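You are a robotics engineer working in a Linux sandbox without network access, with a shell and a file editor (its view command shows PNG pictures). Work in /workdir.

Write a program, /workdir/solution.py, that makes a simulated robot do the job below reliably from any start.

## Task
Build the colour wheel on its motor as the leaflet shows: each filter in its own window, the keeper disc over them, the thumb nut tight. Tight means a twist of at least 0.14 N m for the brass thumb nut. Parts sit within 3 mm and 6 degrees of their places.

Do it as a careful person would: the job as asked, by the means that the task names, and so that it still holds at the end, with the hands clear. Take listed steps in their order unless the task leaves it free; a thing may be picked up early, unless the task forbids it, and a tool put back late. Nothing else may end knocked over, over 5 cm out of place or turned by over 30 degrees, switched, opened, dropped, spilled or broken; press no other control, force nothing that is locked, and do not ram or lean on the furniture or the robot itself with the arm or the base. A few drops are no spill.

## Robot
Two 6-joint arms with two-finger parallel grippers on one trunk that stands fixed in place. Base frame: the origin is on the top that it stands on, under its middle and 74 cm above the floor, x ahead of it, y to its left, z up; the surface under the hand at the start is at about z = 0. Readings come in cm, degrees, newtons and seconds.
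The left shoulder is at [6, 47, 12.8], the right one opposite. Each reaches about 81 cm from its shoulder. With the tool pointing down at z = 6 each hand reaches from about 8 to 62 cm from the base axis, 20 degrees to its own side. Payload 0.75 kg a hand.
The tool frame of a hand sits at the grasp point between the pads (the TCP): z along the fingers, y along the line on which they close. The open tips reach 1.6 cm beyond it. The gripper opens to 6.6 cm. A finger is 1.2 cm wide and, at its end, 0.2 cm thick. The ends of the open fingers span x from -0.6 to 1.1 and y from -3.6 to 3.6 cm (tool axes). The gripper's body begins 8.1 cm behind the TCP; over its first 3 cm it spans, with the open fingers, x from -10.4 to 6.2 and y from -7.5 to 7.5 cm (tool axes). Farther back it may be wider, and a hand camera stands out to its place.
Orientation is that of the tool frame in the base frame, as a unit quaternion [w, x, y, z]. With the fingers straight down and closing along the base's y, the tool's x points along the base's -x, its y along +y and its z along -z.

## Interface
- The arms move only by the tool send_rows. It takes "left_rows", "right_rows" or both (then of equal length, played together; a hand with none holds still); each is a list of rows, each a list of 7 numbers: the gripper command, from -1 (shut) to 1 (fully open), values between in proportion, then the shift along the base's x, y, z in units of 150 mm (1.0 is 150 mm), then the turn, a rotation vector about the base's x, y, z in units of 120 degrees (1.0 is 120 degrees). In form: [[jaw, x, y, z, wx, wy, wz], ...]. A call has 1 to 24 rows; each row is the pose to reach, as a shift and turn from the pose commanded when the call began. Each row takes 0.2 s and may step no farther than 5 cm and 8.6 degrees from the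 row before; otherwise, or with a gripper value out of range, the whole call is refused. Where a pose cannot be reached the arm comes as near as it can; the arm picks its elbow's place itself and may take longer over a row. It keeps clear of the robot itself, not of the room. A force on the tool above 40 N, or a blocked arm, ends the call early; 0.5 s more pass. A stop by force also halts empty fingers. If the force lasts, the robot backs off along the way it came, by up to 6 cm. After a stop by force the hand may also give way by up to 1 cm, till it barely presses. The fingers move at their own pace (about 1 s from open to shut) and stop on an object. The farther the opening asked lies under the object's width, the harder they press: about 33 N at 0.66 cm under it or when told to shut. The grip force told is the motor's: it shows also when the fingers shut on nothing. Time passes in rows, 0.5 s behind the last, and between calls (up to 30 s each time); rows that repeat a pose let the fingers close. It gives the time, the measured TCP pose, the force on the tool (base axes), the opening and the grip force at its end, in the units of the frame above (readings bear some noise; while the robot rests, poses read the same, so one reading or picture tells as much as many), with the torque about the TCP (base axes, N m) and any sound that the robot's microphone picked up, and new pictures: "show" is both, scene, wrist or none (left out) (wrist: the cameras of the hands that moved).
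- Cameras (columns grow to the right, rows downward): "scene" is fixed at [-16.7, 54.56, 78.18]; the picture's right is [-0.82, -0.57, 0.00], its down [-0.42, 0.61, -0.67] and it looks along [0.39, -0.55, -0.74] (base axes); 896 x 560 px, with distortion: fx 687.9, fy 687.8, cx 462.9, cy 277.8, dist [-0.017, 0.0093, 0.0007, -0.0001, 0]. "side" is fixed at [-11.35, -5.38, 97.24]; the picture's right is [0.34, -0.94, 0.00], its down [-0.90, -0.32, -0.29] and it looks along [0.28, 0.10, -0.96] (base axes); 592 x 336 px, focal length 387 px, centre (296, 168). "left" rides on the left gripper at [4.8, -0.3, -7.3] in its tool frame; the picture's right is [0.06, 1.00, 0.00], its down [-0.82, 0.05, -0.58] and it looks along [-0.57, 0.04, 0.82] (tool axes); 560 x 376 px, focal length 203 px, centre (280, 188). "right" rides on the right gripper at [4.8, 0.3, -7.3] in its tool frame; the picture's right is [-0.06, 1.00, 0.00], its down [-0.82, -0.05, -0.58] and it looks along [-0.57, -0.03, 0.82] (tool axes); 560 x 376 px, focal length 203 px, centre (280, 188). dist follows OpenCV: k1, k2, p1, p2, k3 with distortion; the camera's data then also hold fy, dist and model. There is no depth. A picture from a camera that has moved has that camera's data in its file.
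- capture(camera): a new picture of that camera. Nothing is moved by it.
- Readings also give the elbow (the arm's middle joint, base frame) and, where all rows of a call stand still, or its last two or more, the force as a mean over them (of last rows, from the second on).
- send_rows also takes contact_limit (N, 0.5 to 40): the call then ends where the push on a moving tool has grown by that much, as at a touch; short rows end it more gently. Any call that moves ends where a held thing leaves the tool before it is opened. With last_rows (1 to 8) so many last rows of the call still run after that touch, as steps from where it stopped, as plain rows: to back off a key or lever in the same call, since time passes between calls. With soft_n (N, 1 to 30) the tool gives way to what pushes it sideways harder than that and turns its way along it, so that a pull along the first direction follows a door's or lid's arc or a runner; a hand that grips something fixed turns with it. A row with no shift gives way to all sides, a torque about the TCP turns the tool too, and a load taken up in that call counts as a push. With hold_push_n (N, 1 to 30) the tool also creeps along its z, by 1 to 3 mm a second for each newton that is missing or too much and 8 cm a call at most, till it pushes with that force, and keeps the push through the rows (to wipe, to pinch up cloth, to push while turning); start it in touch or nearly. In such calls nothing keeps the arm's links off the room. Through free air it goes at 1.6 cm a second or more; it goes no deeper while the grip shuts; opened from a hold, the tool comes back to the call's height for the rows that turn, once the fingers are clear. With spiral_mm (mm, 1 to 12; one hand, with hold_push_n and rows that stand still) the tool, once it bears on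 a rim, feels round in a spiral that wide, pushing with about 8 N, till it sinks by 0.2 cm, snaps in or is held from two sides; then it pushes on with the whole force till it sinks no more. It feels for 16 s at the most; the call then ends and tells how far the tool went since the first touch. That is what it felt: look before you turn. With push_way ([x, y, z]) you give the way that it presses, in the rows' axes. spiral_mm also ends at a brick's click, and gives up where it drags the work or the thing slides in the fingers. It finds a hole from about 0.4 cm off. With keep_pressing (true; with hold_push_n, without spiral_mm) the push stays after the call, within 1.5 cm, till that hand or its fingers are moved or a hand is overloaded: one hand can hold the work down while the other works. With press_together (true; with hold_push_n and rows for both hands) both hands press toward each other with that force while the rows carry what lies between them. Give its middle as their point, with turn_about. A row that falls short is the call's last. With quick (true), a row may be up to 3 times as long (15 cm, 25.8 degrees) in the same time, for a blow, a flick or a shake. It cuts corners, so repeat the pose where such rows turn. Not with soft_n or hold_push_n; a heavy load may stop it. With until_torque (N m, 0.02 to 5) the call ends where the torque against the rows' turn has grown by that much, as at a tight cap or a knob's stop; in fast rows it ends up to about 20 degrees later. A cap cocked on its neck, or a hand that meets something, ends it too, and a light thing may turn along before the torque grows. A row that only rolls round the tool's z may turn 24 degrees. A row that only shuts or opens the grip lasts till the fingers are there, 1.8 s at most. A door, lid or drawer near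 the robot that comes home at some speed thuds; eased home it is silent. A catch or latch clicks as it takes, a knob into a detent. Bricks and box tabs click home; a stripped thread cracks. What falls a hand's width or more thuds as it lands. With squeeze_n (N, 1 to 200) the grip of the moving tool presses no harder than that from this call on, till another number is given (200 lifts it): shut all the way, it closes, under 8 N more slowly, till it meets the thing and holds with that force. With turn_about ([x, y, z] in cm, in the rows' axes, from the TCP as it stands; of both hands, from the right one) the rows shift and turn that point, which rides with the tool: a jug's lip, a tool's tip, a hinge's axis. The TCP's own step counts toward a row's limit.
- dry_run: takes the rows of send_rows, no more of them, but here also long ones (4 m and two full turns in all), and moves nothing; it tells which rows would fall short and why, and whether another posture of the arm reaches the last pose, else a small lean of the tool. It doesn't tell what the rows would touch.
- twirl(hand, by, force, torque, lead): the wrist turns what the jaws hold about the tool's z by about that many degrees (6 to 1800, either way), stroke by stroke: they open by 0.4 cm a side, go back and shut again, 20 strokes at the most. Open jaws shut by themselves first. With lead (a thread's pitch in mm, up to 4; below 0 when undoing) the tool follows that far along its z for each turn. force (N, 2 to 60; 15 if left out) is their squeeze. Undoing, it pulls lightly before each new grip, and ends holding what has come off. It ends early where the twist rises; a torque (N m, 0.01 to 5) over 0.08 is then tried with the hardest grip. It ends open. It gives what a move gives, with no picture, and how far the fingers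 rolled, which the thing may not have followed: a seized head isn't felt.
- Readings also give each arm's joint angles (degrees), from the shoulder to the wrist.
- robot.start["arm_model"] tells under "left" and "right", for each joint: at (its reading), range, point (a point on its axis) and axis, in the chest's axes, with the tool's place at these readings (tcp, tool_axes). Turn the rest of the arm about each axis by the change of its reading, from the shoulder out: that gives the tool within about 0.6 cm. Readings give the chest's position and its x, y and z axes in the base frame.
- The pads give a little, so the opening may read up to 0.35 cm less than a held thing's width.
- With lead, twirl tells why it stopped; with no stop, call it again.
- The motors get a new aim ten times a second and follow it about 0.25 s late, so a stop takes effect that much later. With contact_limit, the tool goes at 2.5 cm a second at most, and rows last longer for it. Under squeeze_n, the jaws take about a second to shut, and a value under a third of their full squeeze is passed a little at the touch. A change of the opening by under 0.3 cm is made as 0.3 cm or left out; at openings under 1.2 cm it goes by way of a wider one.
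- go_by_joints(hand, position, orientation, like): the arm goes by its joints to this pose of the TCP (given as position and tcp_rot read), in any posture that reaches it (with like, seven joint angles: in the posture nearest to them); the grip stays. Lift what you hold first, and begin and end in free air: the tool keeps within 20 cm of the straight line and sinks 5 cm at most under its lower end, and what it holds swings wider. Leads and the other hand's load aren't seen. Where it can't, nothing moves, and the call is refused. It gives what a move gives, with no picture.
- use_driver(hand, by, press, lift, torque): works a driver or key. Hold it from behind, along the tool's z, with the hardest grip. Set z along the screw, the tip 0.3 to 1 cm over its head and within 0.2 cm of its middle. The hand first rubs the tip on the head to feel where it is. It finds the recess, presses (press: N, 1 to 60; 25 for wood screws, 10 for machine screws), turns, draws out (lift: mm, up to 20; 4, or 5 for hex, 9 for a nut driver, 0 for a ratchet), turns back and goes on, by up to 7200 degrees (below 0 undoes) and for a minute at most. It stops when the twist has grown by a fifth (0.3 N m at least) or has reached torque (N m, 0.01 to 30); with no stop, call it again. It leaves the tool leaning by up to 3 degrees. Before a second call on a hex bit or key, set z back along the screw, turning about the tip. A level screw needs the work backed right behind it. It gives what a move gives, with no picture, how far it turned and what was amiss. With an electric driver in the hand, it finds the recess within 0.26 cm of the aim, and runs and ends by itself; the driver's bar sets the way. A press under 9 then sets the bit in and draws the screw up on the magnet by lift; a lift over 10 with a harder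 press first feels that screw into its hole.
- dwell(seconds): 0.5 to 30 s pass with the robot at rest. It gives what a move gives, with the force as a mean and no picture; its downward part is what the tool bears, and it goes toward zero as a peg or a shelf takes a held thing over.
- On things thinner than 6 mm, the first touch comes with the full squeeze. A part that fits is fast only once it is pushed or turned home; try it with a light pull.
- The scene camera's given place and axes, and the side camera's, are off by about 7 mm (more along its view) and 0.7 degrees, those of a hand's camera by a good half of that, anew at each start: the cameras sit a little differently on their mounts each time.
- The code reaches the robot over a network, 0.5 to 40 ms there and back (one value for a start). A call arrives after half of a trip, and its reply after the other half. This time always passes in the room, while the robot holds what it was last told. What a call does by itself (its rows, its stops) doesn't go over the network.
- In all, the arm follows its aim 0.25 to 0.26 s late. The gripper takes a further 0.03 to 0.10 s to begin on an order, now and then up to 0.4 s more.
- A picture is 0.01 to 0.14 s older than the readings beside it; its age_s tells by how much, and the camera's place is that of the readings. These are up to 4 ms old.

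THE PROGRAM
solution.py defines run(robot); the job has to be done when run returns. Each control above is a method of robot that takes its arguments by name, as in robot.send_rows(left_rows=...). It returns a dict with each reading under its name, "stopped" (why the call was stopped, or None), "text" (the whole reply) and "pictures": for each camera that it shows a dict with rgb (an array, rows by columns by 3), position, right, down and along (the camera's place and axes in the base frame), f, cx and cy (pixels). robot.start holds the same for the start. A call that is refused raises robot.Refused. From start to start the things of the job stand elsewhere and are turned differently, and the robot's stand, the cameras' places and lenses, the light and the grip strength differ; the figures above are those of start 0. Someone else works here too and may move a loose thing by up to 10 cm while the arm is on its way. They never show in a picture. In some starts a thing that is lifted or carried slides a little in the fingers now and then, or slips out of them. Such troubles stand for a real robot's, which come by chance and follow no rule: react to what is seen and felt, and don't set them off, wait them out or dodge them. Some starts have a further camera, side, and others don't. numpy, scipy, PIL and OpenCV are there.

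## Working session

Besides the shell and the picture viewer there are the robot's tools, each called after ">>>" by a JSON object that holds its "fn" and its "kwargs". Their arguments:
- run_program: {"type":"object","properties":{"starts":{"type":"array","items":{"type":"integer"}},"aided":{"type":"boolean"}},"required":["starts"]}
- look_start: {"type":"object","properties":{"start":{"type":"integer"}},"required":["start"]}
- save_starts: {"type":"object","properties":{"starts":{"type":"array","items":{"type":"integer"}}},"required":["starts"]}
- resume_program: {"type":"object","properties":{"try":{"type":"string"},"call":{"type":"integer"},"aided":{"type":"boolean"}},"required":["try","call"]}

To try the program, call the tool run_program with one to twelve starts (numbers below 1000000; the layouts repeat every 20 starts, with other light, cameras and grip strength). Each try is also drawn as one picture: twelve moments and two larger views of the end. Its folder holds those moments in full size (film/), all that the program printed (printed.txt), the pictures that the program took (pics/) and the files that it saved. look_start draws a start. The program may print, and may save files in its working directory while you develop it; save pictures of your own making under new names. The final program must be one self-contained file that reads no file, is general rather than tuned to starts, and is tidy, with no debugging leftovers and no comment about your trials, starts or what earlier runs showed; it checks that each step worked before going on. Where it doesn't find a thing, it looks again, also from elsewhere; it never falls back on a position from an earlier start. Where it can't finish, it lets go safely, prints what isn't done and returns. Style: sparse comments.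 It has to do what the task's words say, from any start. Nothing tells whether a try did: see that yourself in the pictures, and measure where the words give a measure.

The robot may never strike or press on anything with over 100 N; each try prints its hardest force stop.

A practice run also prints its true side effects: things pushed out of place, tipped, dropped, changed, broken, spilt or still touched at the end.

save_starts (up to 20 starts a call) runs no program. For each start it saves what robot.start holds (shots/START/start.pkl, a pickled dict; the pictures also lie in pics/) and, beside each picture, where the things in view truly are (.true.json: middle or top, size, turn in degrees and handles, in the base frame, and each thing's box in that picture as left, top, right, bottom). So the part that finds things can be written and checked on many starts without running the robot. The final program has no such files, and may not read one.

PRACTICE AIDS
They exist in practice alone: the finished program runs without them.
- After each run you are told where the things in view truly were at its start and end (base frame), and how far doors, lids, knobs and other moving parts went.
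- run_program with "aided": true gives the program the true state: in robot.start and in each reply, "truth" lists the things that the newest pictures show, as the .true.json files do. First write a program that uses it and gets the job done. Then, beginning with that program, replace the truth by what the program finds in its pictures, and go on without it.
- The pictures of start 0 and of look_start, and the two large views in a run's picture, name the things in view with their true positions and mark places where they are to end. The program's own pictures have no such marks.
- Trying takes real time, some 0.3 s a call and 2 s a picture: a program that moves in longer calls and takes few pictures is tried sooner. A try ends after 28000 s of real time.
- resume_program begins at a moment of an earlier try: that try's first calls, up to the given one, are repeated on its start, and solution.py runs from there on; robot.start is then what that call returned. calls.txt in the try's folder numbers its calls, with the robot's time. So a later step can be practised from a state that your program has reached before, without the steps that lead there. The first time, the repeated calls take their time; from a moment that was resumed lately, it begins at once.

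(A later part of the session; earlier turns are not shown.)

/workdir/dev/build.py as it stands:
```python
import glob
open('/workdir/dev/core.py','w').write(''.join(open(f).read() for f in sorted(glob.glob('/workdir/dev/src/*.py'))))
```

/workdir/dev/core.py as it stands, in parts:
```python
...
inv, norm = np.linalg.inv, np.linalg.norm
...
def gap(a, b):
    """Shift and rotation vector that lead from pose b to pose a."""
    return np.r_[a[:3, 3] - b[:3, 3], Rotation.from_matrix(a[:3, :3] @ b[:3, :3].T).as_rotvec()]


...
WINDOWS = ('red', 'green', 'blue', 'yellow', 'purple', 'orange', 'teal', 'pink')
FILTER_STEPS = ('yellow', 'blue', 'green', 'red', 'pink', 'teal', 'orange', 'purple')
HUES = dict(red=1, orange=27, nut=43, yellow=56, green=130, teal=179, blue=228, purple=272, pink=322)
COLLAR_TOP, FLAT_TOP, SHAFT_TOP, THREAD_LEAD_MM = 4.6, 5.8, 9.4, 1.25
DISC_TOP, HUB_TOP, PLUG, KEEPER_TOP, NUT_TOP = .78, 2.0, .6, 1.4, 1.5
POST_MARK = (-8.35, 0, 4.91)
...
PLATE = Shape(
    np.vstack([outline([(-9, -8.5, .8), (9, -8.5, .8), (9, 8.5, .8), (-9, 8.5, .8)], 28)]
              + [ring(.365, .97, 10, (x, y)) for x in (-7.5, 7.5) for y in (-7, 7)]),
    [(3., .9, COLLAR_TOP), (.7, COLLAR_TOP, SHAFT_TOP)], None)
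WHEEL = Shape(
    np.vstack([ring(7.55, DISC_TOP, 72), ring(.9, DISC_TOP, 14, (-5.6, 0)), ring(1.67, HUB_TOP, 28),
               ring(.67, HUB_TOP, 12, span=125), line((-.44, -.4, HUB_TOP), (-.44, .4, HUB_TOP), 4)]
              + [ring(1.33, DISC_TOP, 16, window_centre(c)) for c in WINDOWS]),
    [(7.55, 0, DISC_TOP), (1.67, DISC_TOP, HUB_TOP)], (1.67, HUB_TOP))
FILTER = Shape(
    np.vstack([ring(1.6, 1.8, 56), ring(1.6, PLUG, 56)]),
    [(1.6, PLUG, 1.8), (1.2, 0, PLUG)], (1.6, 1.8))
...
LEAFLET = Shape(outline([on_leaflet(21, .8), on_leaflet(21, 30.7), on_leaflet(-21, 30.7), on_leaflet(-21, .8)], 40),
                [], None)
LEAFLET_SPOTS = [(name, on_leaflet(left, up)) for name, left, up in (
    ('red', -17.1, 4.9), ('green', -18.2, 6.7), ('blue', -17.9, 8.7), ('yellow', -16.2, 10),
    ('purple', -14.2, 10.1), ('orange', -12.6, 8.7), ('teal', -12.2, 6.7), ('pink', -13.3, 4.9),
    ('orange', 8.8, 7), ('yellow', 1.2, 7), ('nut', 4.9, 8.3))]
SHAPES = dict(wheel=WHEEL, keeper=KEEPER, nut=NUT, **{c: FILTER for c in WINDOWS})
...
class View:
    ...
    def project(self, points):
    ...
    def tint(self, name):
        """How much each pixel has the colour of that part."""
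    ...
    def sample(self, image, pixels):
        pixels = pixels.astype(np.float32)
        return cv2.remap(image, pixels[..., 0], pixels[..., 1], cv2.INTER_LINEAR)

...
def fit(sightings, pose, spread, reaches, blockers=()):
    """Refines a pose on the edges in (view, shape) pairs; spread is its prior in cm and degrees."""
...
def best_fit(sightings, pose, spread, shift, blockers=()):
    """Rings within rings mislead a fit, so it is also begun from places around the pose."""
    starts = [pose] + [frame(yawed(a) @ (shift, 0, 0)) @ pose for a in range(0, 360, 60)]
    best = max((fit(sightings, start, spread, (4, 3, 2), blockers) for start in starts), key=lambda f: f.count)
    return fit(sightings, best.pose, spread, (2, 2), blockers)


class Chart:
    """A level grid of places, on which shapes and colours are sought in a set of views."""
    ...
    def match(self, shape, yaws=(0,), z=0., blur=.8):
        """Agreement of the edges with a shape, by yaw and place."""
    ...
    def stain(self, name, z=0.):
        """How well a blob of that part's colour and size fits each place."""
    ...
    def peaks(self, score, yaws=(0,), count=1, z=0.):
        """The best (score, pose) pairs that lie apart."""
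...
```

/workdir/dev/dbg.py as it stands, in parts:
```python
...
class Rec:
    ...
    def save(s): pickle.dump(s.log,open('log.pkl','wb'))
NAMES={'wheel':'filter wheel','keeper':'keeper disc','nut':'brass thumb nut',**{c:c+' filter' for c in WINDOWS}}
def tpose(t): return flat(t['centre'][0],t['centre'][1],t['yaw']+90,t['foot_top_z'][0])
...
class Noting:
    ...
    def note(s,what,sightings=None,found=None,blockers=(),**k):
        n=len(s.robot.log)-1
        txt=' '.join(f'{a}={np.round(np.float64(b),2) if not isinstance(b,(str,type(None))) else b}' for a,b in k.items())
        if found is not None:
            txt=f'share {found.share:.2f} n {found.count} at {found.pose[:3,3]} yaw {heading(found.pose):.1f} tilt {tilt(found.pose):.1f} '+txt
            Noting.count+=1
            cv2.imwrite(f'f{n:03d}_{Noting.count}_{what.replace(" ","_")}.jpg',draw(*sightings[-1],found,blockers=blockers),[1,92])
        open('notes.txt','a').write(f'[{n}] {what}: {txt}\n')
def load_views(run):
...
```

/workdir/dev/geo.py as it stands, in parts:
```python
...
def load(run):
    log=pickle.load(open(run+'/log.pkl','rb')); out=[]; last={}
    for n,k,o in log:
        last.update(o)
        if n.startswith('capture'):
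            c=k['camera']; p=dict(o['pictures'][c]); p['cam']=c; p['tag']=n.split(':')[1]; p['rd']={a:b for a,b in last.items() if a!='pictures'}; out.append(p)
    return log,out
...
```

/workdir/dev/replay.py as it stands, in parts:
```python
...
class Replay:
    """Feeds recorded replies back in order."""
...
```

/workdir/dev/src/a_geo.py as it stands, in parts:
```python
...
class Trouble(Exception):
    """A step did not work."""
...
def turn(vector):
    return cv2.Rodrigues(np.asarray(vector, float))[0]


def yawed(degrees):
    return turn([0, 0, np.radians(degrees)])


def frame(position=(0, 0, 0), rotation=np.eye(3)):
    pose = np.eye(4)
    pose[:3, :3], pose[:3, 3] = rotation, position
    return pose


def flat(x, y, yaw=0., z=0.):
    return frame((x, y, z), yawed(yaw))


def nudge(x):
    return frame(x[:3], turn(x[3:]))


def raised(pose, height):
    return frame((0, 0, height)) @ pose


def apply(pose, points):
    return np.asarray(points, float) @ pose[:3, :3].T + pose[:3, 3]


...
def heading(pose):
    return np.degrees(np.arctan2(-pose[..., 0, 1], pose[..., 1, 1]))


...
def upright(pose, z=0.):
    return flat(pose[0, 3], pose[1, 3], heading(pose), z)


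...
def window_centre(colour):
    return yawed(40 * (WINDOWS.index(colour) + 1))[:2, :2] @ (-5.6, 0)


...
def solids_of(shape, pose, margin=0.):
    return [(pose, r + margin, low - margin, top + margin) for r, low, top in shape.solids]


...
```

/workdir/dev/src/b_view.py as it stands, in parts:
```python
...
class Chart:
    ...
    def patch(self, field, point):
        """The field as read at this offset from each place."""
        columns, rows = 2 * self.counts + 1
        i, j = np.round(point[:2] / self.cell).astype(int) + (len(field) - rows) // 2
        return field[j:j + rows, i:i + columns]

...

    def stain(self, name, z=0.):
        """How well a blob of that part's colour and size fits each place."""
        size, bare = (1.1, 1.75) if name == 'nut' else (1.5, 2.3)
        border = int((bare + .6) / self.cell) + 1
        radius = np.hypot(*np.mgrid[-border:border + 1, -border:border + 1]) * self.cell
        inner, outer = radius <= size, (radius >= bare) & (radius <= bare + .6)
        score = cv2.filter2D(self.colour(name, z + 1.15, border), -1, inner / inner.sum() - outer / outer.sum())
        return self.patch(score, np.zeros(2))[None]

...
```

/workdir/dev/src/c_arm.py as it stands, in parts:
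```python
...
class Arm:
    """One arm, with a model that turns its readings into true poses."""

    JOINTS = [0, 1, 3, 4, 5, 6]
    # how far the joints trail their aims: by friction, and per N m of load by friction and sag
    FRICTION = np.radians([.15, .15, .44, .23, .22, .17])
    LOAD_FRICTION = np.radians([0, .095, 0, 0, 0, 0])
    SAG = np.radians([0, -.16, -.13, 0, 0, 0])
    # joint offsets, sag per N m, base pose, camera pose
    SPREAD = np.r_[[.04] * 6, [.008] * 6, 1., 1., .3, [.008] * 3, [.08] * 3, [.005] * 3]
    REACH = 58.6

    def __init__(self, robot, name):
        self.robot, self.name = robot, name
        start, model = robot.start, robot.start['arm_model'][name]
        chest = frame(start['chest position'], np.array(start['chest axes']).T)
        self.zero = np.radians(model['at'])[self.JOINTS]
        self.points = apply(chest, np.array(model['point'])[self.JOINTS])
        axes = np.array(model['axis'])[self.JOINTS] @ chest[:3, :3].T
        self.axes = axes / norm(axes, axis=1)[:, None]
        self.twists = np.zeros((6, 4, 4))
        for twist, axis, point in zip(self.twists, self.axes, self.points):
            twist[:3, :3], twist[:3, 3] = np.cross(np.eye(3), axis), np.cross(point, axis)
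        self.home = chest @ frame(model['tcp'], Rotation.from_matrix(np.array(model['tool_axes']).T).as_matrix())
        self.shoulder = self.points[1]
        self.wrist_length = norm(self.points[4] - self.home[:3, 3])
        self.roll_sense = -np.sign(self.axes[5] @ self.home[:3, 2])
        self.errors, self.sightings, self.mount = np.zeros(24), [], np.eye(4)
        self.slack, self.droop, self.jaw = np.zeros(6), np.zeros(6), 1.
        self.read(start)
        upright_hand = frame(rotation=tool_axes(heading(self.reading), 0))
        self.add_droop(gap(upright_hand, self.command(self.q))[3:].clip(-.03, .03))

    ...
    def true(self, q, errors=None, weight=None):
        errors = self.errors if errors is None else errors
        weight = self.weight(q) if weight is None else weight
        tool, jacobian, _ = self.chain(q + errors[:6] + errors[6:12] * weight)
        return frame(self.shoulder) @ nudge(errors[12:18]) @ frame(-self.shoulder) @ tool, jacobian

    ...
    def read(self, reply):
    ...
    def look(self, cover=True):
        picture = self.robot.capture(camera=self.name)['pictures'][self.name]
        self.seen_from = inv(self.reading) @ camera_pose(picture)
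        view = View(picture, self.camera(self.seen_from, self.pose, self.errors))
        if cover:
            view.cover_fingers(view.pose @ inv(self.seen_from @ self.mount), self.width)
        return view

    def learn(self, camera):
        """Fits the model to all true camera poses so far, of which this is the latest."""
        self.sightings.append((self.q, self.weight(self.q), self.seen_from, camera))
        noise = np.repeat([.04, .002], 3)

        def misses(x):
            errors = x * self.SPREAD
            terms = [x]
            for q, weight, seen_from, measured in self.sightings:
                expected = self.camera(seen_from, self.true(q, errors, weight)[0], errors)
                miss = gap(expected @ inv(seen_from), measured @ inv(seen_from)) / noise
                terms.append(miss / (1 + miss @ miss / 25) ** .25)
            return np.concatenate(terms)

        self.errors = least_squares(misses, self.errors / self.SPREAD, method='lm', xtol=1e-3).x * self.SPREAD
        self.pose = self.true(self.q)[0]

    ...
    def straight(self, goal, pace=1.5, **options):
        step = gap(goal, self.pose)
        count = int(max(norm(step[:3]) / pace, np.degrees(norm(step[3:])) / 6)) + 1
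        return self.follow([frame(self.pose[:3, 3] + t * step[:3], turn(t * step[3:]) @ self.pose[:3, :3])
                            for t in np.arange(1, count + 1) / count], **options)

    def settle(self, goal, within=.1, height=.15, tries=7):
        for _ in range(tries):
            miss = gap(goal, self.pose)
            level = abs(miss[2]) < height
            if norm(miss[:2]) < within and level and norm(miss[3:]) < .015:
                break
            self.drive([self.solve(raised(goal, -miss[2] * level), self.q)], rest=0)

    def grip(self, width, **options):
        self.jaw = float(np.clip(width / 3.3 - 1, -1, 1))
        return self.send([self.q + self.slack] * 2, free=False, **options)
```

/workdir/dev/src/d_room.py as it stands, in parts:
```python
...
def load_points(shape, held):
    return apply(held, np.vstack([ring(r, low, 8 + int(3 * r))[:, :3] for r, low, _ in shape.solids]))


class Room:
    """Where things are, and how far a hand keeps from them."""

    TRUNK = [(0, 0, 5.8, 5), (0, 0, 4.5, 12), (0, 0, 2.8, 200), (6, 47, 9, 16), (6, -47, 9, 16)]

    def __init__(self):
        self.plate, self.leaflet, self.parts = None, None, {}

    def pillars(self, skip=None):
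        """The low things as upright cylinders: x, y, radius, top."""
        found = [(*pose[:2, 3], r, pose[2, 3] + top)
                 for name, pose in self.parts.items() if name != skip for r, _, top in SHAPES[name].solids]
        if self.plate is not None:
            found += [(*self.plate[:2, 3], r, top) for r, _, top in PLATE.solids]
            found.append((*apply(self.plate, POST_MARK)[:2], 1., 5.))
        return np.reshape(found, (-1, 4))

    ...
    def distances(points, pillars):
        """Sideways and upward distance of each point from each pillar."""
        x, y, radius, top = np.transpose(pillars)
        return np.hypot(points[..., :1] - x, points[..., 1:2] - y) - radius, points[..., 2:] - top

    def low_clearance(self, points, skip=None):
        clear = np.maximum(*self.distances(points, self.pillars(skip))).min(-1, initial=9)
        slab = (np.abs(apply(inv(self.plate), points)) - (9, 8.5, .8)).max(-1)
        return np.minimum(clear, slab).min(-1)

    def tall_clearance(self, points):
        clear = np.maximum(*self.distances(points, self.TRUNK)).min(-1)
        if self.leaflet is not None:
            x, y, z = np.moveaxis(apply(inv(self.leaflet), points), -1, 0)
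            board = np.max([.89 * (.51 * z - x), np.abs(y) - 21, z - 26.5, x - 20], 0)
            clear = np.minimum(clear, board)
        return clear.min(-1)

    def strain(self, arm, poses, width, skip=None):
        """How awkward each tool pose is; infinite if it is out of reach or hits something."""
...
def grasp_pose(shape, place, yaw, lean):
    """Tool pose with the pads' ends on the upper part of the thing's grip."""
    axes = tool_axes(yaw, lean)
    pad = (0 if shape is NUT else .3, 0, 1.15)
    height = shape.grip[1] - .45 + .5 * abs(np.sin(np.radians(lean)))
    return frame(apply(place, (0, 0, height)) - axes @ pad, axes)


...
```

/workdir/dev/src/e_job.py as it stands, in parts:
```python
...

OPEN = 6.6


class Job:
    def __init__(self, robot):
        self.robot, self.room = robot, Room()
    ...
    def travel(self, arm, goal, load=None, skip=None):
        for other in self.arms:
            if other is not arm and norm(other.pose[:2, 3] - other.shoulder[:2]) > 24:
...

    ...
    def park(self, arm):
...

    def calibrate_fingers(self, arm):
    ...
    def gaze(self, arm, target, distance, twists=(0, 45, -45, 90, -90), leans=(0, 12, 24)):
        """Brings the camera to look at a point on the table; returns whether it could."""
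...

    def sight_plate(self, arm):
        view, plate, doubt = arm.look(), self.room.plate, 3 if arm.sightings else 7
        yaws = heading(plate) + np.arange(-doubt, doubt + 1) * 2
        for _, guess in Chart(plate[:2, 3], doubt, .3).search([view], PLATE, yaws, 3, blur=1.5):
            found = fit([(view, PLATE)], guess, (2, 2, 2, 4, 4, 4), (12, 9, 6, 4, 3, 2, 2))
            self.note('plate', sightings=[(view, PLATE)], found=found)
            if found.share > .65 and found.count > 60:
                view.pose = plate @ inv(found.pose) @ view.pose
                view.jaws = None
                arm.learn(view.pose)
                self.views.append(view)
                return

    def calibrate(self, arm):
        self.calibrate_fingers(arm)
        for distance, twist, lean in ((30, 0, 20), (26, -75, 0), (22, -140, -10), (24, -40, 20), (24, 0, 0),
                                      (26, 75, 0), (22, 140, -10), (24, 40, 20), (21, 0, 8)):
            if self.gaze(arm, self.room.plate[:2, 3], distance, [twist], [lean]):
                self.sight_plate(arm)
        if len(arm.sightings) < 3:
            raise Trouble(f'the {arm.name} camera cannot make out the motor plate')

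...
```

```bash
cd /workdir; python - <<'E'
s=open('dev/src/d_room.py').read()
s=s.replace('''    TRUNK = [(0, 0, 5.8, 5), (0, 0, 4.5, 12), (0, 0, 2.8, 200), (6, 47, 9, 16), (6, -47, 9, 16)]

    def __init__(self):
        self.plate, self.leaflet, self.parts = None, None, {}
''','''    TRUNK = np.array([(0, 0, 5.8, 5), (0, 0, 4.5, 12), (0, 0, 2.8, 200), (6, 47, 9, 16), (6, -47, 9, 16)])

    def __init__(self):
        self.plate, self.leaflet, self.parts = None, None, {}
        self.trunk = self.TRUNK + (0, 0, 2, 0)

    def anchor(self, left, right):
        """Places the trunk by the measured shoulders."""
        across = left - right
        base = flat(*(left + right)[:2] / 2, np.degrees(np.arctan2(-across[0], across[1]))) @ flat(-6, 0)
        self.trunk = np.c_[apply(base, self.TRUNK[:, :3])[:, :2], self.TRUNK[:, 2:]]
''')
s=s.replace('''        slab = (np.abs(apply(inv(self.plate), points)) - (9, 8.5, .8)).max(-1)
        return np.minimum(clear, slab).min(-1)
''','''        if self.plate is not None:
            clear = np.minimum(clear, (np.abs(apply(inv(self.plate), points)) - (9, 8.5, .8)).max(-1))
        return clear.min(-1)
''')
s=s.replace("self.distances(points, self.TRUNK)","self.distances(points, self.trunk)")
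s=s.replace("board = np.max([.89 * (.51 * z - x), np.abs(y) - 21, z - 26.5, x - 20], 0)","board = np.max([.5 * z - .866 * x + .1, np.abs(y) - 21, z - 26.6, x - 20], 0)")
open('dev/src/d_room.py','w').write(s)
s=open('dev/src/c_arm.py').read()
s=s.replace("[.008] * 6, 1., 1., .3,","[.008] * 6, 3., 3., .3,")
s=s.replace("self.shoulder = self.points[1]","self.shoulder = self.points[1]")
s=s.replace("return frame(self.shoulder) @ nudge(errors[12:18]) @ frame(-self.shoulder) @ tool, jacobian","return frame(self.points[1]) @ nudge(errors[12:18]) @ frame(-self.points[1]) @ tool, jacobian")
s=s.replace('''xtol=1e-3).x * self.SPREAD
        self.pose = self.true(self.q)[0]''','''xtol=1e-3).x * self.SPREAD
        self.pose, self.shoulder = self.true(self.q)[0], self.points[1] + self.errors[12:15]''')
open('dev/src/c_arm.py','w').write(s)

s=open('dev/src/e_job.py').read()
i=s.index('    def calibrate(self, arm):')
s=s[:i]+'''    def find_plate(self, arm):
        yaws = np.arange(0, 180, 3)
        for spot in ((24, 0), (24, -14), (24, 14), (38, 0), (38, -20), (14, -20)):
            if not self.gaze(arm, spot, 32, leans=(20, 10)):
                continue
            view = arm.look()
            chart = Chart([view], spot, 20, .4)
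            fits = [fit([(view, PLATE)], guess @ flat(0, 0, quarter), (2, 2, 2, 4, 4, 4), (12, 9, 6, 4, 3, 2, 2))
                    for _, guess in chart.peaks(chart.match(PLATE, yaws, blur=1.2), yaws, 3)
                    for quarter in (0, 90, 180, 270)]
            marks = [view.sample(gaussian_filter(view.tint('red'), 1.5), view.project(apply(f.pose, [[POST_MARK]])))
                     for f in fits]
            marked = [f for f, mark in zip(fits, marks) if mark > .15 and f.share > .7 and f.count > 90]
            self.note('find plate', sightings=[(view, PLATE)], found=max(marked or fits, key=lambda f: f.count),
                      marks=np.ravel(marks), counts=[f.count for f in fits])
            if marked:
                self.room.plate = upright(max(marked, key=lambda f: f.count).pose)
                return self.sight_plate(arm, view)
        raise Trouble('the motor plate is not to be seen')

    def calibrate(self, arm):
        for distance, twist, lean in ((30, 0, 20), (26, -75, 0), (22, -140, -10), (24, -40, 20), (24, 0, 0),
                                      (26, 75, 0), (22, 140, -10), (24, 40, 20), (21, 0, 8)):
            if self.gaze(arm, self.room.plate[:2, 3], distance, [twist], [lean]):
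                self.sight_plate(arm, arm.look())
        if len(arm.sightings) < 3:
            raise Trouble(f'the {arm.name} camera cannot make out the motor plate')

    def sweep(self, arm, spots=((46, 40), (42, 15), (26, 35), (28, 90))):
        """Pictures of the table at (radius, bearing toward the other arm) around an arm."""
        views = []
        for radius, bearing in spots:
            target = arm.shoulder + yawed(-np.sign(arm.shoulder[1]) * bearing) @ (radius, 0, 0)
            if self.gaze(arm, target, 32):
                views.append(arm.look())
        return views

    def find_leaflet(self):
        chart, yaws = Chart(self.views, (40, 0), (36, 45), .5), np.arange(-90, 91, 2.5)
        score, guess = chart.peaks(chart.spots(LEAFLET_SPOTS, yaws), yaws)[0]
        if score > .35:
            found = fit([(view, LEAFLET) for view in self.views], guess, (1, 1, .1, .3, .3, 3), (6, 4, 3, 2, 2))
            self.room.leaflet = upright(found.pose)
        self.note('leaflet', score=score, at=guess[:2, 3])

    def survey(self):
        for arm in self.arms:
            self.park(arm)
            self.calibrate_fingers(arm)
        self.find_plate(self.arms[1])
        for arm in self.arms[::-1]:
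            self.calibrate(arm)
            self.find_leaflet()
            self.views += self.sweep(arm)
        self.room.anchor(*(arm.shoulder for arm in self.arms))
        for name in STEPS:
            self.seek(self.views, name, *TABLE)

    # ------------------------------------------------------------ finding

    def blockers(self, skip=None):
        solids = [s for name, pose in self.room.parts.items() if name != skip
                  for s in solids_of(SHAPES[name], pose, .1)]
        return solids + solids_of(PLATE, self.room.plate)[1:]

    def seek(self, views, name, centre, half):
        """Finds a part that lies on the table; returns whether it did."""
        shape, chart = SHAPES[name], Chart(views, centre, half, .3)
        yaws = np.arange(0, 40, 8) if name == 'wheel' else (0,)
        places = chart.places(1)[..., None, :]
        free = (self.room.tall_clearance(places) > .5) & (self.room.low_clearance(places + (0, 0, -1), name) > -.1)
        coarse = chart.stain(name) if name in HUES else chart.match(shape, yaws)
        found = []
        for _, guess in chart.peaks(coarse * free, yaws, 3):
            fine = Chart(views, guess[:2, 3], 1, .1)
            turns = heading(guess) + np.add.outer(np.arange(0, 360, 40), np.arange(-6, 7, 2)).ravel()
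            turns = turns if name == 'wheel' else yaws
            score = fine.match(shape, turns)
            found += fine.peaks((score + fine.stain(name)) / 2 - .12 if name in HUES else score, turns)
        score, pose = max(found, key=lambda f: f[0])
        self.note('seek ' + name, scores=[f[0] for f in found], at=pose[:2, 3], yaw=heading(pose))
        if score > .36:
            self.room.parts[name] = pose
        return score > .36

    def search(self, arm, name):
        """Looks for a part around its last place, then all over the table."""
        last, views = self.room.parts.pop(name, None), []
        for twists in ((0, 30, -30), (90, -90, 60, -60)):
            if last is not None and self.gaze(arm, last[:2, 3], 28, twists):
                views.append(arm.look())
                if self.seek(views, name, last[:2, 3], 15):
                    return
        for looker in (arm, *(a for a in self.arms if a is not arm)):
            views += self.sweep(looker, ((50, 70), (46, 40), (42, 15), (26, 35), (28, 90), (44, 90)))
            if self.seek(views, name, *TABLE):
                return
        raise Trouble(f'the {name} is not to be seen')

    def locate(self, arm, name, radius):
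        """Measures a part from close by; returns whether it is still near its last place."""
        view, shape, last = arm.look(), SHAPES[name], self.room.parts[name]
        chart = Chart([view], last[:2, 3], radius, .1)
        yaws = heading(last) + np.arange(-6, 7, 2) if name == 'wheel' else (0,)
        score, guess = chart.peaks(chart.stain(name) if name in HUES else chart.match(shape, yaws), yaws)[0]
        found = best_fit([(view, shape)], guess, (.3, .3, .2, .5, .5, 3), .35)
        self.note('locate ' + name, sightings=[(view, shape)], found=found, score=score)
        if score > .2 and found.share > .5:
            self.room.parts[name] = upright(found.pose, found.pose[2, 3])
            return True
        return False

    def in_hand(self, arm, name, held):
        """Pose of the part in the tool frame."""
        view, shape = arm.look(), SHAPES[name]
        found = best_fit([(view, shape)], arm.pose @ held, (.3, .3, .2, 3, 3, 3), .2)
        new = inv(arm.pose) @ found.pose
        self.note('held ' + name, sightings=[(view, shape)], found=found, change=gap(new, held) * np.repeat([1, 57.3], 3), width=arm.width)
        if found.share < .4:
            raise Trouble(f'the {name} is not in the hand as expected')
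        return new, view

    # ------------------------------------------------------------ handling

    def jaws(self, name):
        return 2 * SHAPES[name].grip[0] + 1.3

    def rate(self, arm, name, place, yaws, lean, width, rise):
        poses = np.array([grasp_pose(SHAPES[name], place, yaw, lean) for yaw in yaws])
        above = self.room.strain(arm, raised(poses, rise), width, name)
        return self.room.strain(arm, poses, width, name) + np.where(np.isfinite(above), 0, np.inf)

    def plan(self, arm, name, source, target):
        """The best grasp with which this arm can both take and put the part."""
        yaws, best = np.arange(0, 360, 7.5), Plan(np.inf, 0, 0, arm)
        for lean in (0,) if name == 'nut' and target[2, 3] > 1 else (0, 6, -6, 12, -12, 18, -18, 24, -24):
            if best.cost < (abs(lean) / 12) ** 1.5:
                break
            take = self.rate(arm, name, source, yaws, lean, self.jaws(name), 2)
            put = self.rate(arm, name, target, yaws + heading(target) - heading(source), lean,
                            self.jaws(name) - .6, 5 if name not in WINDOWS else 2)
            cost = take + (put if name == 'wheel' else put.min()) + (abs(lean) / 12) ** 1.5
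            if cost.min() < best.cost:
                best = Plan(cost.min(), yaws[cost.argmin()], lean, arm)
        return best

    def best_plan(self, name, source, target):
        return min((self.plan(arm, name, source, target) for arm in self.arms), key=lambda plan: plan.cost)

    def free_spots(self, name):
        """Places with room for the part, those nearest to both arms first."""
        spots = Chart([], (24, 0), (24, 30), 2).places(0).reshape(-1, 1, 3)
        size = SHAPES[name].solids[0][0]
        spots = spots[(self.room.low_clearance(spots - (0, 0, .01), name) > size + 2.5)
                      & (self.room.tall_clearance(spots) > size + 6), 0]
        far = np.max([norm(spots - arm.shoulder, axis=1) for arm in self.arms], 0)
        return [frame(spot) for spot in spots[np.argsort(far)]]

    def next_move(self, name):
        """Plan and target: the part's seat, or else a place from which that can be reached."""
        source, seat = self.room.parts[name], self.seat(name)
        best = self.best_plan(name, source, seat)
        cost, target = best.cost - 3.5, seat
        for spot in self.free_spots(name)[:24:2] if cost > 2.5 else ():
            first = self.best_plan(name, source, spot)
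            total = first.cost + self.best_plan(name, spot, seat).cost
            if total < cost:
                cost, best, target = total, first, spot
        if not np.isfinite(cost):
            raise Trouble(f'the {name} is out of reach')
        self.note('plan ' + name, cost=best.cost, yaw=best.yaw, lean=best.lean, arm=best.arm.name, target=target[:3, 3])
        return best, target

    def take(self, name, plan):
        """Grasps and lifts the part; returns its pose in the tool frame, or None if it has gone."""
        shape, parts, arm = SHAPES[name], self.room.parts, plan.arm

        def grasp(height):
            return raised(grasp_pose(shape, parts[name], plan.yaw, plan.lean), height)

        if arm.width < OPEN - .3:
            arm.grip(OPEN)
        self.travel(arm, grasp(4.5))
        if not self.locate(arm, name, 2):
            return None
        arm.jaw = self.jaws(name) / 3.3 - 1
        arm.straight(grasp(1.5), 1.)
        if not self.locate(arm, name, 1):
            return None
        arm.settle(grasp(1.3), .25, .3)
        arm.straight(grasp(.1), .4)
        arm.settle(grasp(0), .15)
        self.note('grasp', miss=gap(arm.pose, grasp(0)) * np.repeat([1, 57.3], 3))
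        arm.grip(0)
        held = inv(arm.pose) @ parts[name]
        held[1, 3] = 0
        if abs(arm.width - 2 * shape.grip[0] + .15) > .4:
            raise Trouble(f'the grasp of the {name} missed')
        if arm.straight(raised(arm.pose, 2.5), .8):
            raise Trouble(f'the {name} slipped')
        return self.in_hand(arm, name, held)[0]

    def seat(self, name):
        """Where the part belongs."""
        if name in WINDOWS:
            return self.room.parts['wheel'] @ frame((*window_centre(name), DISC_TOP - PLUG))
        return raised(self.room.plate, COLLAR_TOP + dict(wheel=0, keeper=HUB_TOP, nut=HUB_TOP + KEEPER_TOP)[name])

    def put_pose(self, arm, name, held, target, rise):
        """The best tool pose that has the held part at the target, turned any way."""
        yaws = (0,) if name == 'wheel' else np.arange(0, 360, 5)
        poses = np.array([target @ flat(0, 0, yaw) @ inv(held) for yaw in yaws])
        cost = self.room.strain(arm, poses, self.jaws(name) - .6, name)
        cost += np.where(np.isfinite(self.room.strain(arm, raised(poses, rise), arm.width, name)), 0, np.inf)
        if not np.isfinite(cost.min()):
            raise Trouble(f'the {arm.name} arm cannot put the {name} in its place')
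        return poses[cost.argmin()]

    def sight_wheel(self, view, blockers=()):
        sightings, blockers = [(view, WHEEL)], self.blockers('wheel') + list(blockers)
        found = fit(sightings, self.room.parts['wheel'], (.15, .15, .1, .5, .5, 2), (7, 5, 3, 2, 2), blockers)
        self.note('wheel', sightings=sightings, found=found, blockers=blockers)
        if found.share > .5:
            self.room.parts['wheel'] = upright(found.pose, found.pose[2, 3])

    def lower(self, arm, goal, entry, depth):
        """Lowers from just over the entry to that height over the goal; returns how far short it stays."""
        arm.straight(raised(goal, entry + .4), .6)
        arm.settle(raised(goal, entry + .35), .06, .2)
        self.note('above', miss=gap(arm.pose, goal) * np.repeat([1, 57.3], 3))
        arm.straight(raised(goal, depth - .25), .3, free=False)
        self.note('below', miss=gap(arm.pose, goal) * np.repeat([1, 57.3], 3))
        return arm.pose[2, 3] - goal[2, 3] - depth

    def release(self, arm, name, held):
        self.room.parts[name] = upright(arm.pose @ held, (arm.pose @ held)[2, 3])
        arm.grip(self.jaws(name) - .6)
        arm.straight(raised(arm.pose, 3), .8)

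    def carry_over(self, arm, name, held, target, rise):
        goal = self.put_pose(arm, name, held, target, rise)
        self.travel(arm, raised(goal, rise), load_points(SHAPES[name], held), name)
        return self.in_hand(arm, name, held)

    def aligned(self, arm, name, held, target):
        """Tool pose that has the held part at the target, a round one turned as it is now."""
        if name != 'wheel':
            target = flat(*target[:2, 3], heading(arm.pose @ held), target[2, 3])
        return target @ inv(held)

    def set_down(self, arm, name, held, spot):
        held, _ = self.carry_over(arm, name, held, spot, 2.5)
        self.lower(arm, self.aligned(arm, name, held, spot), .3, 0)
        self.release(arm, name, held)

    def fit_wheel(self, arm, name, held):
        seat = self.seat(name)
        held, _ = self.carry_over(arm, name, held, seat, 6)
        goal = seat @ inv(held)
        short = self.lower(arm, frame(-.1 * seat[:3, 0]) @ goal, SHAFT_TOP - COLLAR_TOP, 4)
        short = self.lower(arm, goal, FLAT_TOP - COLLAR_TOP, 0)
        self.release(arm, name, held)

    def fit_filter(self, arm, name, held):
        held, view = self.carry_over(arm, name, held, self.seat(name), 2.4)
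        self.sight_wheel(view, solids_of(FILTER, arm.pose @ held, .15))
        short = self.lower(arm, self.aligned(arm, name, held, self.seat(name)), PLUG, 0)
        self.release(arm, name, held)

    def fit_keeper(self, arm, name, held):
        held, view = self.carry_over(arm, name, held, self.seat(name), 4)
        goal = self.aligned(arm, name, held, self.seat(name))
        short = self.lower(arm, goal, 2.8, 2.0)
        self.in_hand(arm, name, held)
        arm.straight(raised(goal, -.25), .4, free=False)
        self.note('below', miss=gap(arm.pose, goal) * np.repeat([1, 57.3], 3))
        self.release(arm, name, held)

    def fit_nut(self, arm, name, held):
        held, view = self.carry_over(arm, name, held, self.seat(name), 2.6)
        goal = self.aligned(arm, name, held, self.seat(name))
        short = self.lower(arm, goal, 1.4, 1.1)
        self.in_hand(arm, name, held)

    def mount(self, name):
        for _ in range(6):
            if name not in self.room.parts:
                self.search(self.arms[1], name)
            plan, target = self.next_move(name)
            held = self.take(name, plan)
            if held is None:
                self.search(plan.arm, name)
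            elif target[2, 3] < 1:
                self.set_down(plan.arm, name, held, target)
            else:
                fitter = dict(wheel=self.fit_wheel, keeper=self.fit_keeper, nut=self.fit_nut).get(name, self.fit_filter)
                return fitter(plan.arm, name, held)

    def build(self):
        self.survey()
        for name in STEPS:
            self.mount(name)


def run(robot):
    Job(robot).build()
'''
s=s.replace('''OPEN = 6.6
''','''OPEN = 6.6
STEPS = ('wheel', *FILTER_STEPS, 'keeper', 'nut')
TABLE = (28, 0), (38, 52)
Plan = namedtuple('Plan', 'cost yaw lean arm')
''')
s=s.replace('''    def sight_plate(self, arm):
        view, plate, doubt = arm.look(), self.room.plate, 3 if arm.sightings else 7
        yaws = heading(plate) + np.arange(-doubt, doubt + 1) * 2
        for _, guess in Chart(plate[:2, 3], doubt, .3).search([view], PLATE, yaws, 3, blur=1.5):
''','''    def sight_plate(self, arm, view):
        plate, doubt = self.room.plate, 4 if arm.sightings else 9
        chart, yaws = Chart([view], plate[:2, 3], doubt, .3), heading(plate) + np.arange(-doubt, doubt + 1) * 2
        for _, guess in chart.peaks(chart.match(PLATE, yaws, blur=1.5), yaws, 3):
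''')
open('dev/src/e_job.py','w').write(s)
E
python dev/build.py
cat > solution.py <<'E'
import sys,traceback
sys.path.insert(0,'/workdir/dev')
from dbg import *
class J(Noting,Job): pass
def run(robot):
    r=Rec(robot); j=J(r)
    try: j.build()
    except Trouble as e: print('TROUBLE',e)
    except Exception: print(traceback.format_exc()[-900:])
    finally: r.save(); dump(j)
E
cat >> dev/dbg.py <<'E'
def dump(j,name='job.pkl'):
    pickle.dump(dict(room=j.room,arms=[{k:v for k,v in a.__dict__.items() if k!='robot'} for a in j.arms]),open(name,'wb'))
def restore(j,name):
    d=pickle.load(open(name,'rb')); j.room=d['room']
    for a,s in zip(j.arms,d['arms']): a.__dict__.update(s); a.read(j.robot.start)
E
sed -n 1,200p dev/replay.py
```

```text
import sys; sys.path.insert(0,'/workdir/dev')
from dbg import *
class Replay:
    """Feeds recorded replies back in order."""
    class Refused(Exception): pass
    def __init__(s,run):
        s.all=pickle.load(open(run+'/log.pkl','rb')); s.start=s.all[0][2]; s.log=s.all[:1]; s.truth={t['name']:t for t in s.start.get('truth',[])}
    def __getattr__(s,n):
        def g(**k):
            if len(s.log)>=len(s.all): raise EOFError
            e=s.all[len(s.log)]
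            assert e[0]==n,(len(s.log),e[0],n)
            s.log.append(e); return e[2]
        return g
def views(run,upto=None):
    """All wrist views with the arms calibrated on the plate views before the first grasp."""
    log=pickle.load(open(run+'/log.pkl','rb'))
    class R:
        start=log[0][2]
        def capture(s,camera): return s.reply
    return log,R()
```

```bash
cd /workdir; python - <<'E'
s=open('dev/dbg.py').read()
s=s.replace('''        open('notes.txt','a').write''','''        nm=what.split()[-1]; T=s.robot.truth
        if nm in NAMES and NAMES[nm] in T and 'motor plate' in T and s.room.plate is not None and not what.startswith('plan'):
            tp=s.room.plate@inv(tpose(T['motor plate']))@tpose(T[NAMES[nm]]); txt+=f' TRUE {tp[:3,3]} {heading(tp):.0f}'
        open('notes.txt','a').write''')
open('dev/dbg.py','w').write(s)
E
```

```text
(no output)
```

>>> {"fn": "run_program", "kwargs": {"starts": [1,2,4,6], "aided": true}}

```text
start 1: the program ran to its end; ended at 17 s after 12 calls; force stops 0; side effects: none; picture: runs/014_start1/film.png
truly, at the start (base frame, cm): filter wheel middle [22.5, 18.1, 1.0], turned -71.0 degrees; red filter middle [43.1, 0.5, 0.9], turned -5.0 degrees; green filter middle [37.3, -22.6, 0.9], turned 149.0 degrees; blue filter middle [45.4, -13.2, 0.9], turned 54.0 degrees; yellow filter middle [48.6, -7.1, 0.9], turned -103.0 degrees; purple filter middle [30.4, -23.9, 0.9], turned -11.0 degrees; orange filter middle [15.5, -19.7, 0.9], turned 91.0 degrees; teal filter middle [25.6, -32.9, 0.9], turned -178.0 degrees; pink filter middle [6.4, -23.9, 0.9], turned -180.0 degrees; keeper disc middle [40.8, 20.6, 0.7], turned 27.0 degrees; brass thumb nut middle [27.0, -17.7,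 0.8], turned -133.0 degrees; motor plate middle [31.0, -5.0, 4.7], turned -90.0 degrees; colour wheel leaflet middle [66.7, -10.1, 13.3], turned -80.0 degrees
truly, at the end (base frame, cm): filter wheel middle [22.5, 18.1, 1.0], turned -71.0 degrees; red filter middle [43.1, 0.5, 0.9], turned -5.0 degrees; green filter middle [37.3, -22.6, 0.9], turned 149.0 degrees; blue filter middle [45.4, -13.2, 0.9], turned 54.0 degrees; yellow filter middle [48.6, -7.1, 0.9], turned -103.0 degrees; purple filter middle [30.4, -23.9, 0.9], turned -11.0 degrees; orange filter middle [15.5, -19.7, 0.9], turned 91.0 degrees; teal filter middle [25.6, -32.9, 0.9], turned -178.0 degrees; pink filter middle [6.4, -23.9, 0.9], turned -180.0 degrees; keeper disc middle [40.8, 20.6, 0.7], turned 27.0 degrees; brass thumb nut middle [27.0, -17.7, 0.8], turned -133.0 degrees; motor plate middle [31.0, -5.0, 4.7], turned -90.0 degrees
/dev/core.py", line 787, in find_plate
    for _, guess in chart.peaks(chart.match(PLATE, yaws, blur=1.2), yaws, 3)
                                ~~~~~~~~~~~^^^^^^^^^^^^^^^^^^^^^^^
  File "/workdir/dev/core.py", line 356, in match
    return np.array([sum((self.patch(fields[point[2]], point) * complex(phase)).real for point, phase
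                     ~~~^^^^^^^^^^^^^^^^^^^^^^^^^^^^^^^^^^^^^^^^^^^^^^^^^^^^^^^^^^^^^^^^^^^^^^^^^^^^^
                         in zip(points @ yawed(yaw).T, -(tangents * np.exp(1j * np.radians(yaw))) ** -2))
                         ^^^^^^^^^^^^^^^^^^^^^^^^^^^^^^^^^^^^^^^^^^^^^^^^^^^^^^^^^^^^^^^^^^^^^^^^^^^^^^^^
  File "/workdir/dev/core.py", line 356, in <genexpr>
    return np.array([sum((self.patch(fields[point[2]], point) * complex(phase)).real for point, phase
                                     ~~~~~~^^^^^^^^^^
KeyError: np.float64(0.7999999999999999)

start 2: the program ran to its end; ended at 17 s after 12 calls; force stops 0; side effects: none; picture: runs/014_start2/film.png
truly, at the start (base frame, cm): filter wheel middle [29.1, 28.2, 1.0], turned -38.0 degrees; red filter middle [3.6, -28.0, 0.9], turned 25.0 degrees; green filter middle [1.6, -19.2, 0.9], turned 120.0 degrees; blue filter middle [47.1, -33.9, 0.9], turned 71.0 degrees; yellow filter middle [36.9, -17.1, 0.9], turned -85.0 degrees; purple filter middle [29.4, -12.5, 0.9], turned 111.0 degrees; orange filter middle [30.7, -26.0, 0.9], turned 17.0 degrees; teal filter middle [44.2, -18.5, 0.9], turned -65.0 degrees; pink filter middle [19.1, -15.1, 0.9], turned -177.0 degrees; keeper disc middle [42.6, 9.2, 0.7], turned 36.0 degrees; brass thumb nut middle [22.2, -22.5, 0.8], turned -69.0 degrees; motor plate middle [26.0, 0.0, 4.7], turned -90.0 degrees; colour wheel leaflet middle [62.9, -9.9, 13.3], turned -94.0 degrees
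truly, at the end (base frame, cm): filter wheel middle [29.1, 28.2, 1.0], turned -38.0 degrees; red filter middle [3.6, -28.0, 0.9], turned 25.0 degrees; green filter middle [1.6, -19.2, 0.9], turned 120.0 degrees; blue filter middle [47.1, -33.9, 0.9], turned 71.0 degrees; yellow filter middle [36.9, -17.1, 0.9], turned -85.0 degrees; purple filter middle [29.4, -12.5, 0.9], turned 111.0 degrees; orange filter middle [30.7, -26.0, 0.9], turned 17.0 degrees; teal filter middle [44.2, -18.5, 0.9], turned -65.0 degrees; pink filter middle [19.1, -15.1, 0.9], turned -177.0 degrees; keeper disc middle [42.6, 9.2, 0.7], turned 36.0 degrees; brass thumb nut middle [22.2, -22.5, 0.8], turned -69.0 degrees; motor plate middle [26.0, 0.0, 4.7], turned -90.0 degrees; colour wheel leaflet middle [62.9, -9.9, 13.3], turned -94.0 degrees
/dev/core.py", line 787, in find_plate
    for _, guess in chart.peaks(chart.match(PLATE, yaws, blur=1.2), yaws, 3)
                                ~~~~~~~~~~~^^^^^^^^^^^^^^^^^^^^^^^
  File "/workdir/dev/core.py", line 356, in match
    return np.array([sum((self.patch(fields[point[2]], point) * complex(phase)).real for point, phase
                     ~~~^^^^^^^^^^^^^^^^^^^^^^^^^^^^^^^^^^^^^^^^^^^^^^^^^^^^^^^^^^^^^^^^^^^^^^^^^^^^^
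                         in zip(points @ yawed(yaw).T, -(tangents * np.exp(1j * np.radians(yaw))) ** -2))
                         ^^^^^^^^^^^^^^^^^^^^^^^^^^^^^^^^^^^^^^^^^^^^^^^^^^^^^^^^^^^^^^^^^^^^^^^^^^^^^^^^
  File "/workdir/dev/core.py", line 356, in <genexpr>
    return np.array([sum((self.patch(fields[point[2]], point) * complex(phase)).real for point, phase
                                     ~~~~~~^^^^^^^^^^
KeyError: np.float64(0.7999999999999999)

start 4: the program ran to its end; ended at 17 s after 12 calls; force stops 0; side effects: none; picture: runs/014_start4/film.png
truly, at the start (base frame, cm): filter wheel middle [23.3, 26.3, 1.0], turned -82.0 degrees; red filter middle [42.9, -13.1, 0.9], turned 91.0 degrees; green filter middle [20.8, -21.9, 0.9], turned -135.0 degrees; blue filter middle [26.5, -9.4, 0.9], turned 9.0 degrees; yellow filter middle [3.6, -11.3, 0.9], turned -176.0 degrees; purple filter middle [31.5, -10.1, 0.9], turned 0.0 degrees; orange filter middle [30.9, -24.6, 0.9], turned -68.0 degrees; teal filter middle [4.6, -27.3, 0.9], turned 158.0 degrees; pink filter middle [28.2, -16.9, 0.9], turned 127.0 degrees; keeper disc middle [39.7, 12.6, 0.7], turned 133.0 degrees; brass thumb nut middle [47.1, -18.0, 0.8], turned 17.0 degrees; motor plate middle [21.0, 5.0, 4.7], turned -90.0 degrees; colour wheel leaflet middle [58.2, 9.0, 13.3], turned -90.0 degrees
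truly, at the end (base frame, cm): filter wheel middle [23.3, 26.3, 1.0], turned -82.0 degrees; red filter middle [42.9, -13.1, 0.9], turned 91.0 degrees; green filter middle [20.8, -21.9, 0.9], turned -135.0 degrees; blue filter middle [26.5, -9.4, 0.9], turned 9.0 degrees; yellow filter middle [3.6, -11.3, 0.9], turned -176.0 degrees; purple filter middle [31.5, -10.1, 0.9], turned 0.0 degrees; orange filter middle [30.9, -24.6, 0.9], turned -68.0 degrees; teal filter middle [4.6, -27.3, 0.9], turned 158.0 degrees; pink filter middle [28.2, -16.9, 0.9], turned 127.0 degrees; keeper disc middle [39.7, 12.6, 0.7], turned 133.0 degrees; brass thumb nut middle [47.1, -18.0, 0.8], turned 17.0 degrees; motor plate middle [21.0, 5.0, 4.7], turned -90.0 degrees; colour wheel leaflet middle [58.2, 9.0, 13.3], turned -90.0 degrees
/dev/core.py", line 787, in find_plate
    for _, guess in chart.peaks(chart.match(PLATE, yaws, blur=1.2), yaws, 3)
                                ~~~~~~~~~~~^^^^^^^^^^^^^^^^^^^^^^^
  File "/workdir/dev/core.py", line 356, in match
    return np.array([sum((self.patch(fields[point[2]], point) * complex(phase)).real for point, phase
                     ~~~^^^^^^^^^^^^^^^^^^^^^^^^^^^^^^^^^^^^^^^^^^^^^^^^^^^^^^^^^^^^^^^^^^^^^^^^^^^^^
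                         in zip(points @ yawed(yaw).T, -(tangents * np.exp(1j * np.radians(yaw))) ** -2))
                         ^^^^^^^^^^^^^^^^^^^^^^^^^^^^^^^^^^^^^^^^^^^^^^^^^^^^^^^^^^^^^^^^^^^^^^^^^^^^^^^^
  File "/workdir/dev/core.py", line 356, in <genexpr>
    return np.array([sum((self.patch(fields[point[2]], point) * complex(phase)).real for point, phase
                                     ~~~~~~^^^^^^^^^^
KeyError: np.float64(0.7999999999999999)

start 6: the program ran to its end; ended at 16 s after 12 calls; force stops 0; side effects: none; picture: runs/014_start6/film.png
truly, at the start (base frame, cm): filter wheel middle [26.8, 27.8, 1.0], turned -98.0 degrees; red filter middle [31.8, -15.8, 0.9], turned -162.0 degrees; green filter middle [52.3, -28.5, 0.9], turned -153.0 degrees; blue filter middle [44.4, -16.2, 0.9], turned -9.0 degrees; yellow filter middle [21.9, -7.3, 0.9], turned 33.0 degrees; purple filter middle [15.5, -25.6, 0.9], turned 121.0 degrees; orange filter middle [49.3, 8.8, 0.9], turned 154.0 degrees; teal filter middle [28.3, -8.1, 0.9], turned 34.0 degrees; pink filter middle [25.9, -23.7, 0.9], turned -100.0 degrees; keeper disc middle [47.2, -7.3, 0.7], turned -7.0 degrees; brass thumb nut middle [7.3, -13.3, 0.8], turned 103.0 degrees; motor plate middle [31.0, 5.0, 4.7], turned -90.0 degrees; colour wheel leaflet middle [65.9, 5.3, 13.3], turned -88.0 degrees
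truly, at the end (base frame, cm): filter wheel middle [26.8, 27.8, 1.0], turned -98.0 degrees; red filter middle [31.8, -15.8, 0.9], turned -162.0 degrees; green filter middle [52.3, -28.5, 0.9], turned -153.0 degrees; blue filter middle [44.4, -16.2, 0.9], turned -9.0 degrees; yellow filter middle [21.9, -7.3, 0.9], turned 33.0 degrees; purple filter middle [15.5, -25.6, 0.9], turned 121.0 degrees; orange filter middle [49.3, 8.8, 0.9], turned 154.0 degrees; teal filter middle [28.3, -8.1, 0.9], turned 34.0 degrees; pink filter middle [25.9, -23.7, 0.9], turned -100.0 degrees; keeper disc middle [47.2, -7.3, 0.7], turned -7.0 degrees; brass thumb nut middle [7.3, -13.3, 0.8], turned 103.0 degrees; motor plate middle [31.0, 5.0, 4.7], turned -90.0 degrees
/dev/core.py", line 787, in find_plate
    for _, guess in chart.peaks(chart.match(PLATE, yaws, blur=1.2), yaws, 3)
                                ~~~~~~~~~~~^^^^^^^^^^^^^^^^^^^^^^^
  File "/workdir/dev/core.py", line 356, in match
    return np.array([sum((self.patch(fields[point[2]], point) * complex(phase)).real for point, phase
                     ~~~^^^^^^^^^^^^^^^^^^^^^^^^^^^^^^^^^^^^^^^^^^^^^^^^^^^^^^^^^^^^^^^^^^^^^^^^^^^^^
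                         in zip(points @ yawed(yaw).T, -(tangents * np.exp(1j * np.radians(yaw))) ** -2))
                         ^^^^^^^^^^^^^^^^^^^^^^^^^^^^^^^^^^^^^^^^^^^^^^^^^^^^^^^^^^^^^^^^^^^^^^^^^^^^^^^^
  File "/workdir/dev/core.py", line 356, in <genexpr>
    return np.array([sum((self.patch(fields[point[2]], point) * complex(phase)).real for point, phase
                                     ~~~~~~^^^^^^^^^^
KeyError: np.float64(0.7999999999999999)
```

```bash
cd /workdir; python - <<'E'
s=open('dev/src/b_view.py').read()
a=s.index("        return np.array([sum((self.patch(fields[point[2]]"); b=s.index("    def stain(")
s=s[:a]+'''        scores = []
        for yaw in yaws:
            phases = np.complex64(tangents * np.exp(1j * np.radians(yaw))) ** -2
            scores.append(-sum((self.patch(fields[point[2]], yawed(yaw) @ point) * phase).real
                               for point, phase in zip(points, phases)))
        return np.array(scores) / len(points)

'''+s[b:]
open('dev/src/b_view.py','w').write(s)
s=open('dev/src/a_geo.py').read()
s=s.replace('''    return turn([0, 0, np.radians(degrees)])''','''    c, s = np.cos(np.radians(degrees)), np.sin(np.radians(degrees))
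    return np.array([[c, -s, 0], [s, c, 0], [0, 0, 1]])''')
open('dev/src/a_geo.py','w').write(s)
E
python dev/build.py
cat > dev/rp.py <<'E'
"""python dev/rp.py run : replays a run through the current code (notes to /tmp/rp)"""
import sys,os,shutil,traceback; sys.path.insert(0,'/workdir/dev')
from replay import *
def replay(run,cls=None,fn='build'):
    r=Replay('/workdir/runs/'+run); shutil.rmtree('/tmp/rp',ignore_errors=True); os.makedirs('/tmp/rp'); os.chdir('/tmp/rp')
    class J(Noting,cls or Job): pass
    j=J(r)
    try: getattr(j,fn)()
    except (EOFError,AssertionError) as e: print('end of replay',len(r.log),e)
    return j
if __name__=='__main__':
    for run in sys.argv[1:]:
        replay(run); os.system('tail -n 3 notes.txt')
E
python dev/rp.py 014_start{1,2,4,6}
```

```text
[10] fingers: share 0.99 n 138 at [ 0.51  0.29 -1.17] yaw 0.4 tilt 0.2 
[12] find plate: share 0.99 n 114 at [31.53 -5.41 -0.06] yaw 0.5 tilt 1.2 marks=[0.3 0.  0.  0.  0.3 0.  0.  0.  0.  0.  0.  0.3] counts=[114.  67. 114.  70. 114.  69. 114.  71.  78. 114.  78. 114.]
[12] plate: share 0.99 n 114 at [31.53 -5.41 -0.06] yaw 0.5 tilt 1.2 
[10] fingers: share 0.99 n 139 at [-0.23 -0.08 -0.07] yaw -0.2 tilt 0.3 
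[12] find plate: share 0.89 n 136 at [26.72  2.11  0.39] yaw -1.8 tilt 3.5 marks=[0.   0.   0.47 0.   0.   0.   0.   0.47 0.   0.   0.   0.47] counts=[134.  96. 135.  96. 101. 134. 101. 135.  94. 136.  95. 136.]
[12] plate: share 0.89 n 136 at [26.72  2.11  0.39] yaw -1.8 tilt 3.5 
[10] fingers: share 1.00 n 140 at [0.13 0.25 0.34] yaw -0.1 tilt 0.2 
[12] find plate: share 0.95 n 125 at [20.58  4.72 -0.42] yaw -0.3 tilt 1.0 marks=[0.47 0.   0.   0.   0.   0.   0.   0.47 0.   0.   0.   0.47] counts=[124.  79. 125.  78.  87. 124.  88. 125. 104. 124. 102. 124.]
[12] plate: share 0.94 n 124 at [20.58  4.72 -0.42] yaw -0.3 tilt 1.1 
[10] fingers: share 1.00 n 140 at [-0.27 -0.1   0.01] yaw 0.0 tilt 0.5 
[12] find plate: share 0.99 n 143 at [30.93  6.86  0.44] yaw -0.5 tilt 2.2 marks=[0.   0.   0.   0.15 0.   0.   0.   0.15 0.   0.   0.   0.  ] counts=[112. 143. 112. 143. 112. 143. 112. 143.  76.  88.  73.  87.]
[12] plate: share 0.99 n 143 at [30.93  6.86  0.44] yaw -0.5 tilt 2.2 
end of replay 13 
end of replay 13 
end of replay 13 
end of replay 13 
```

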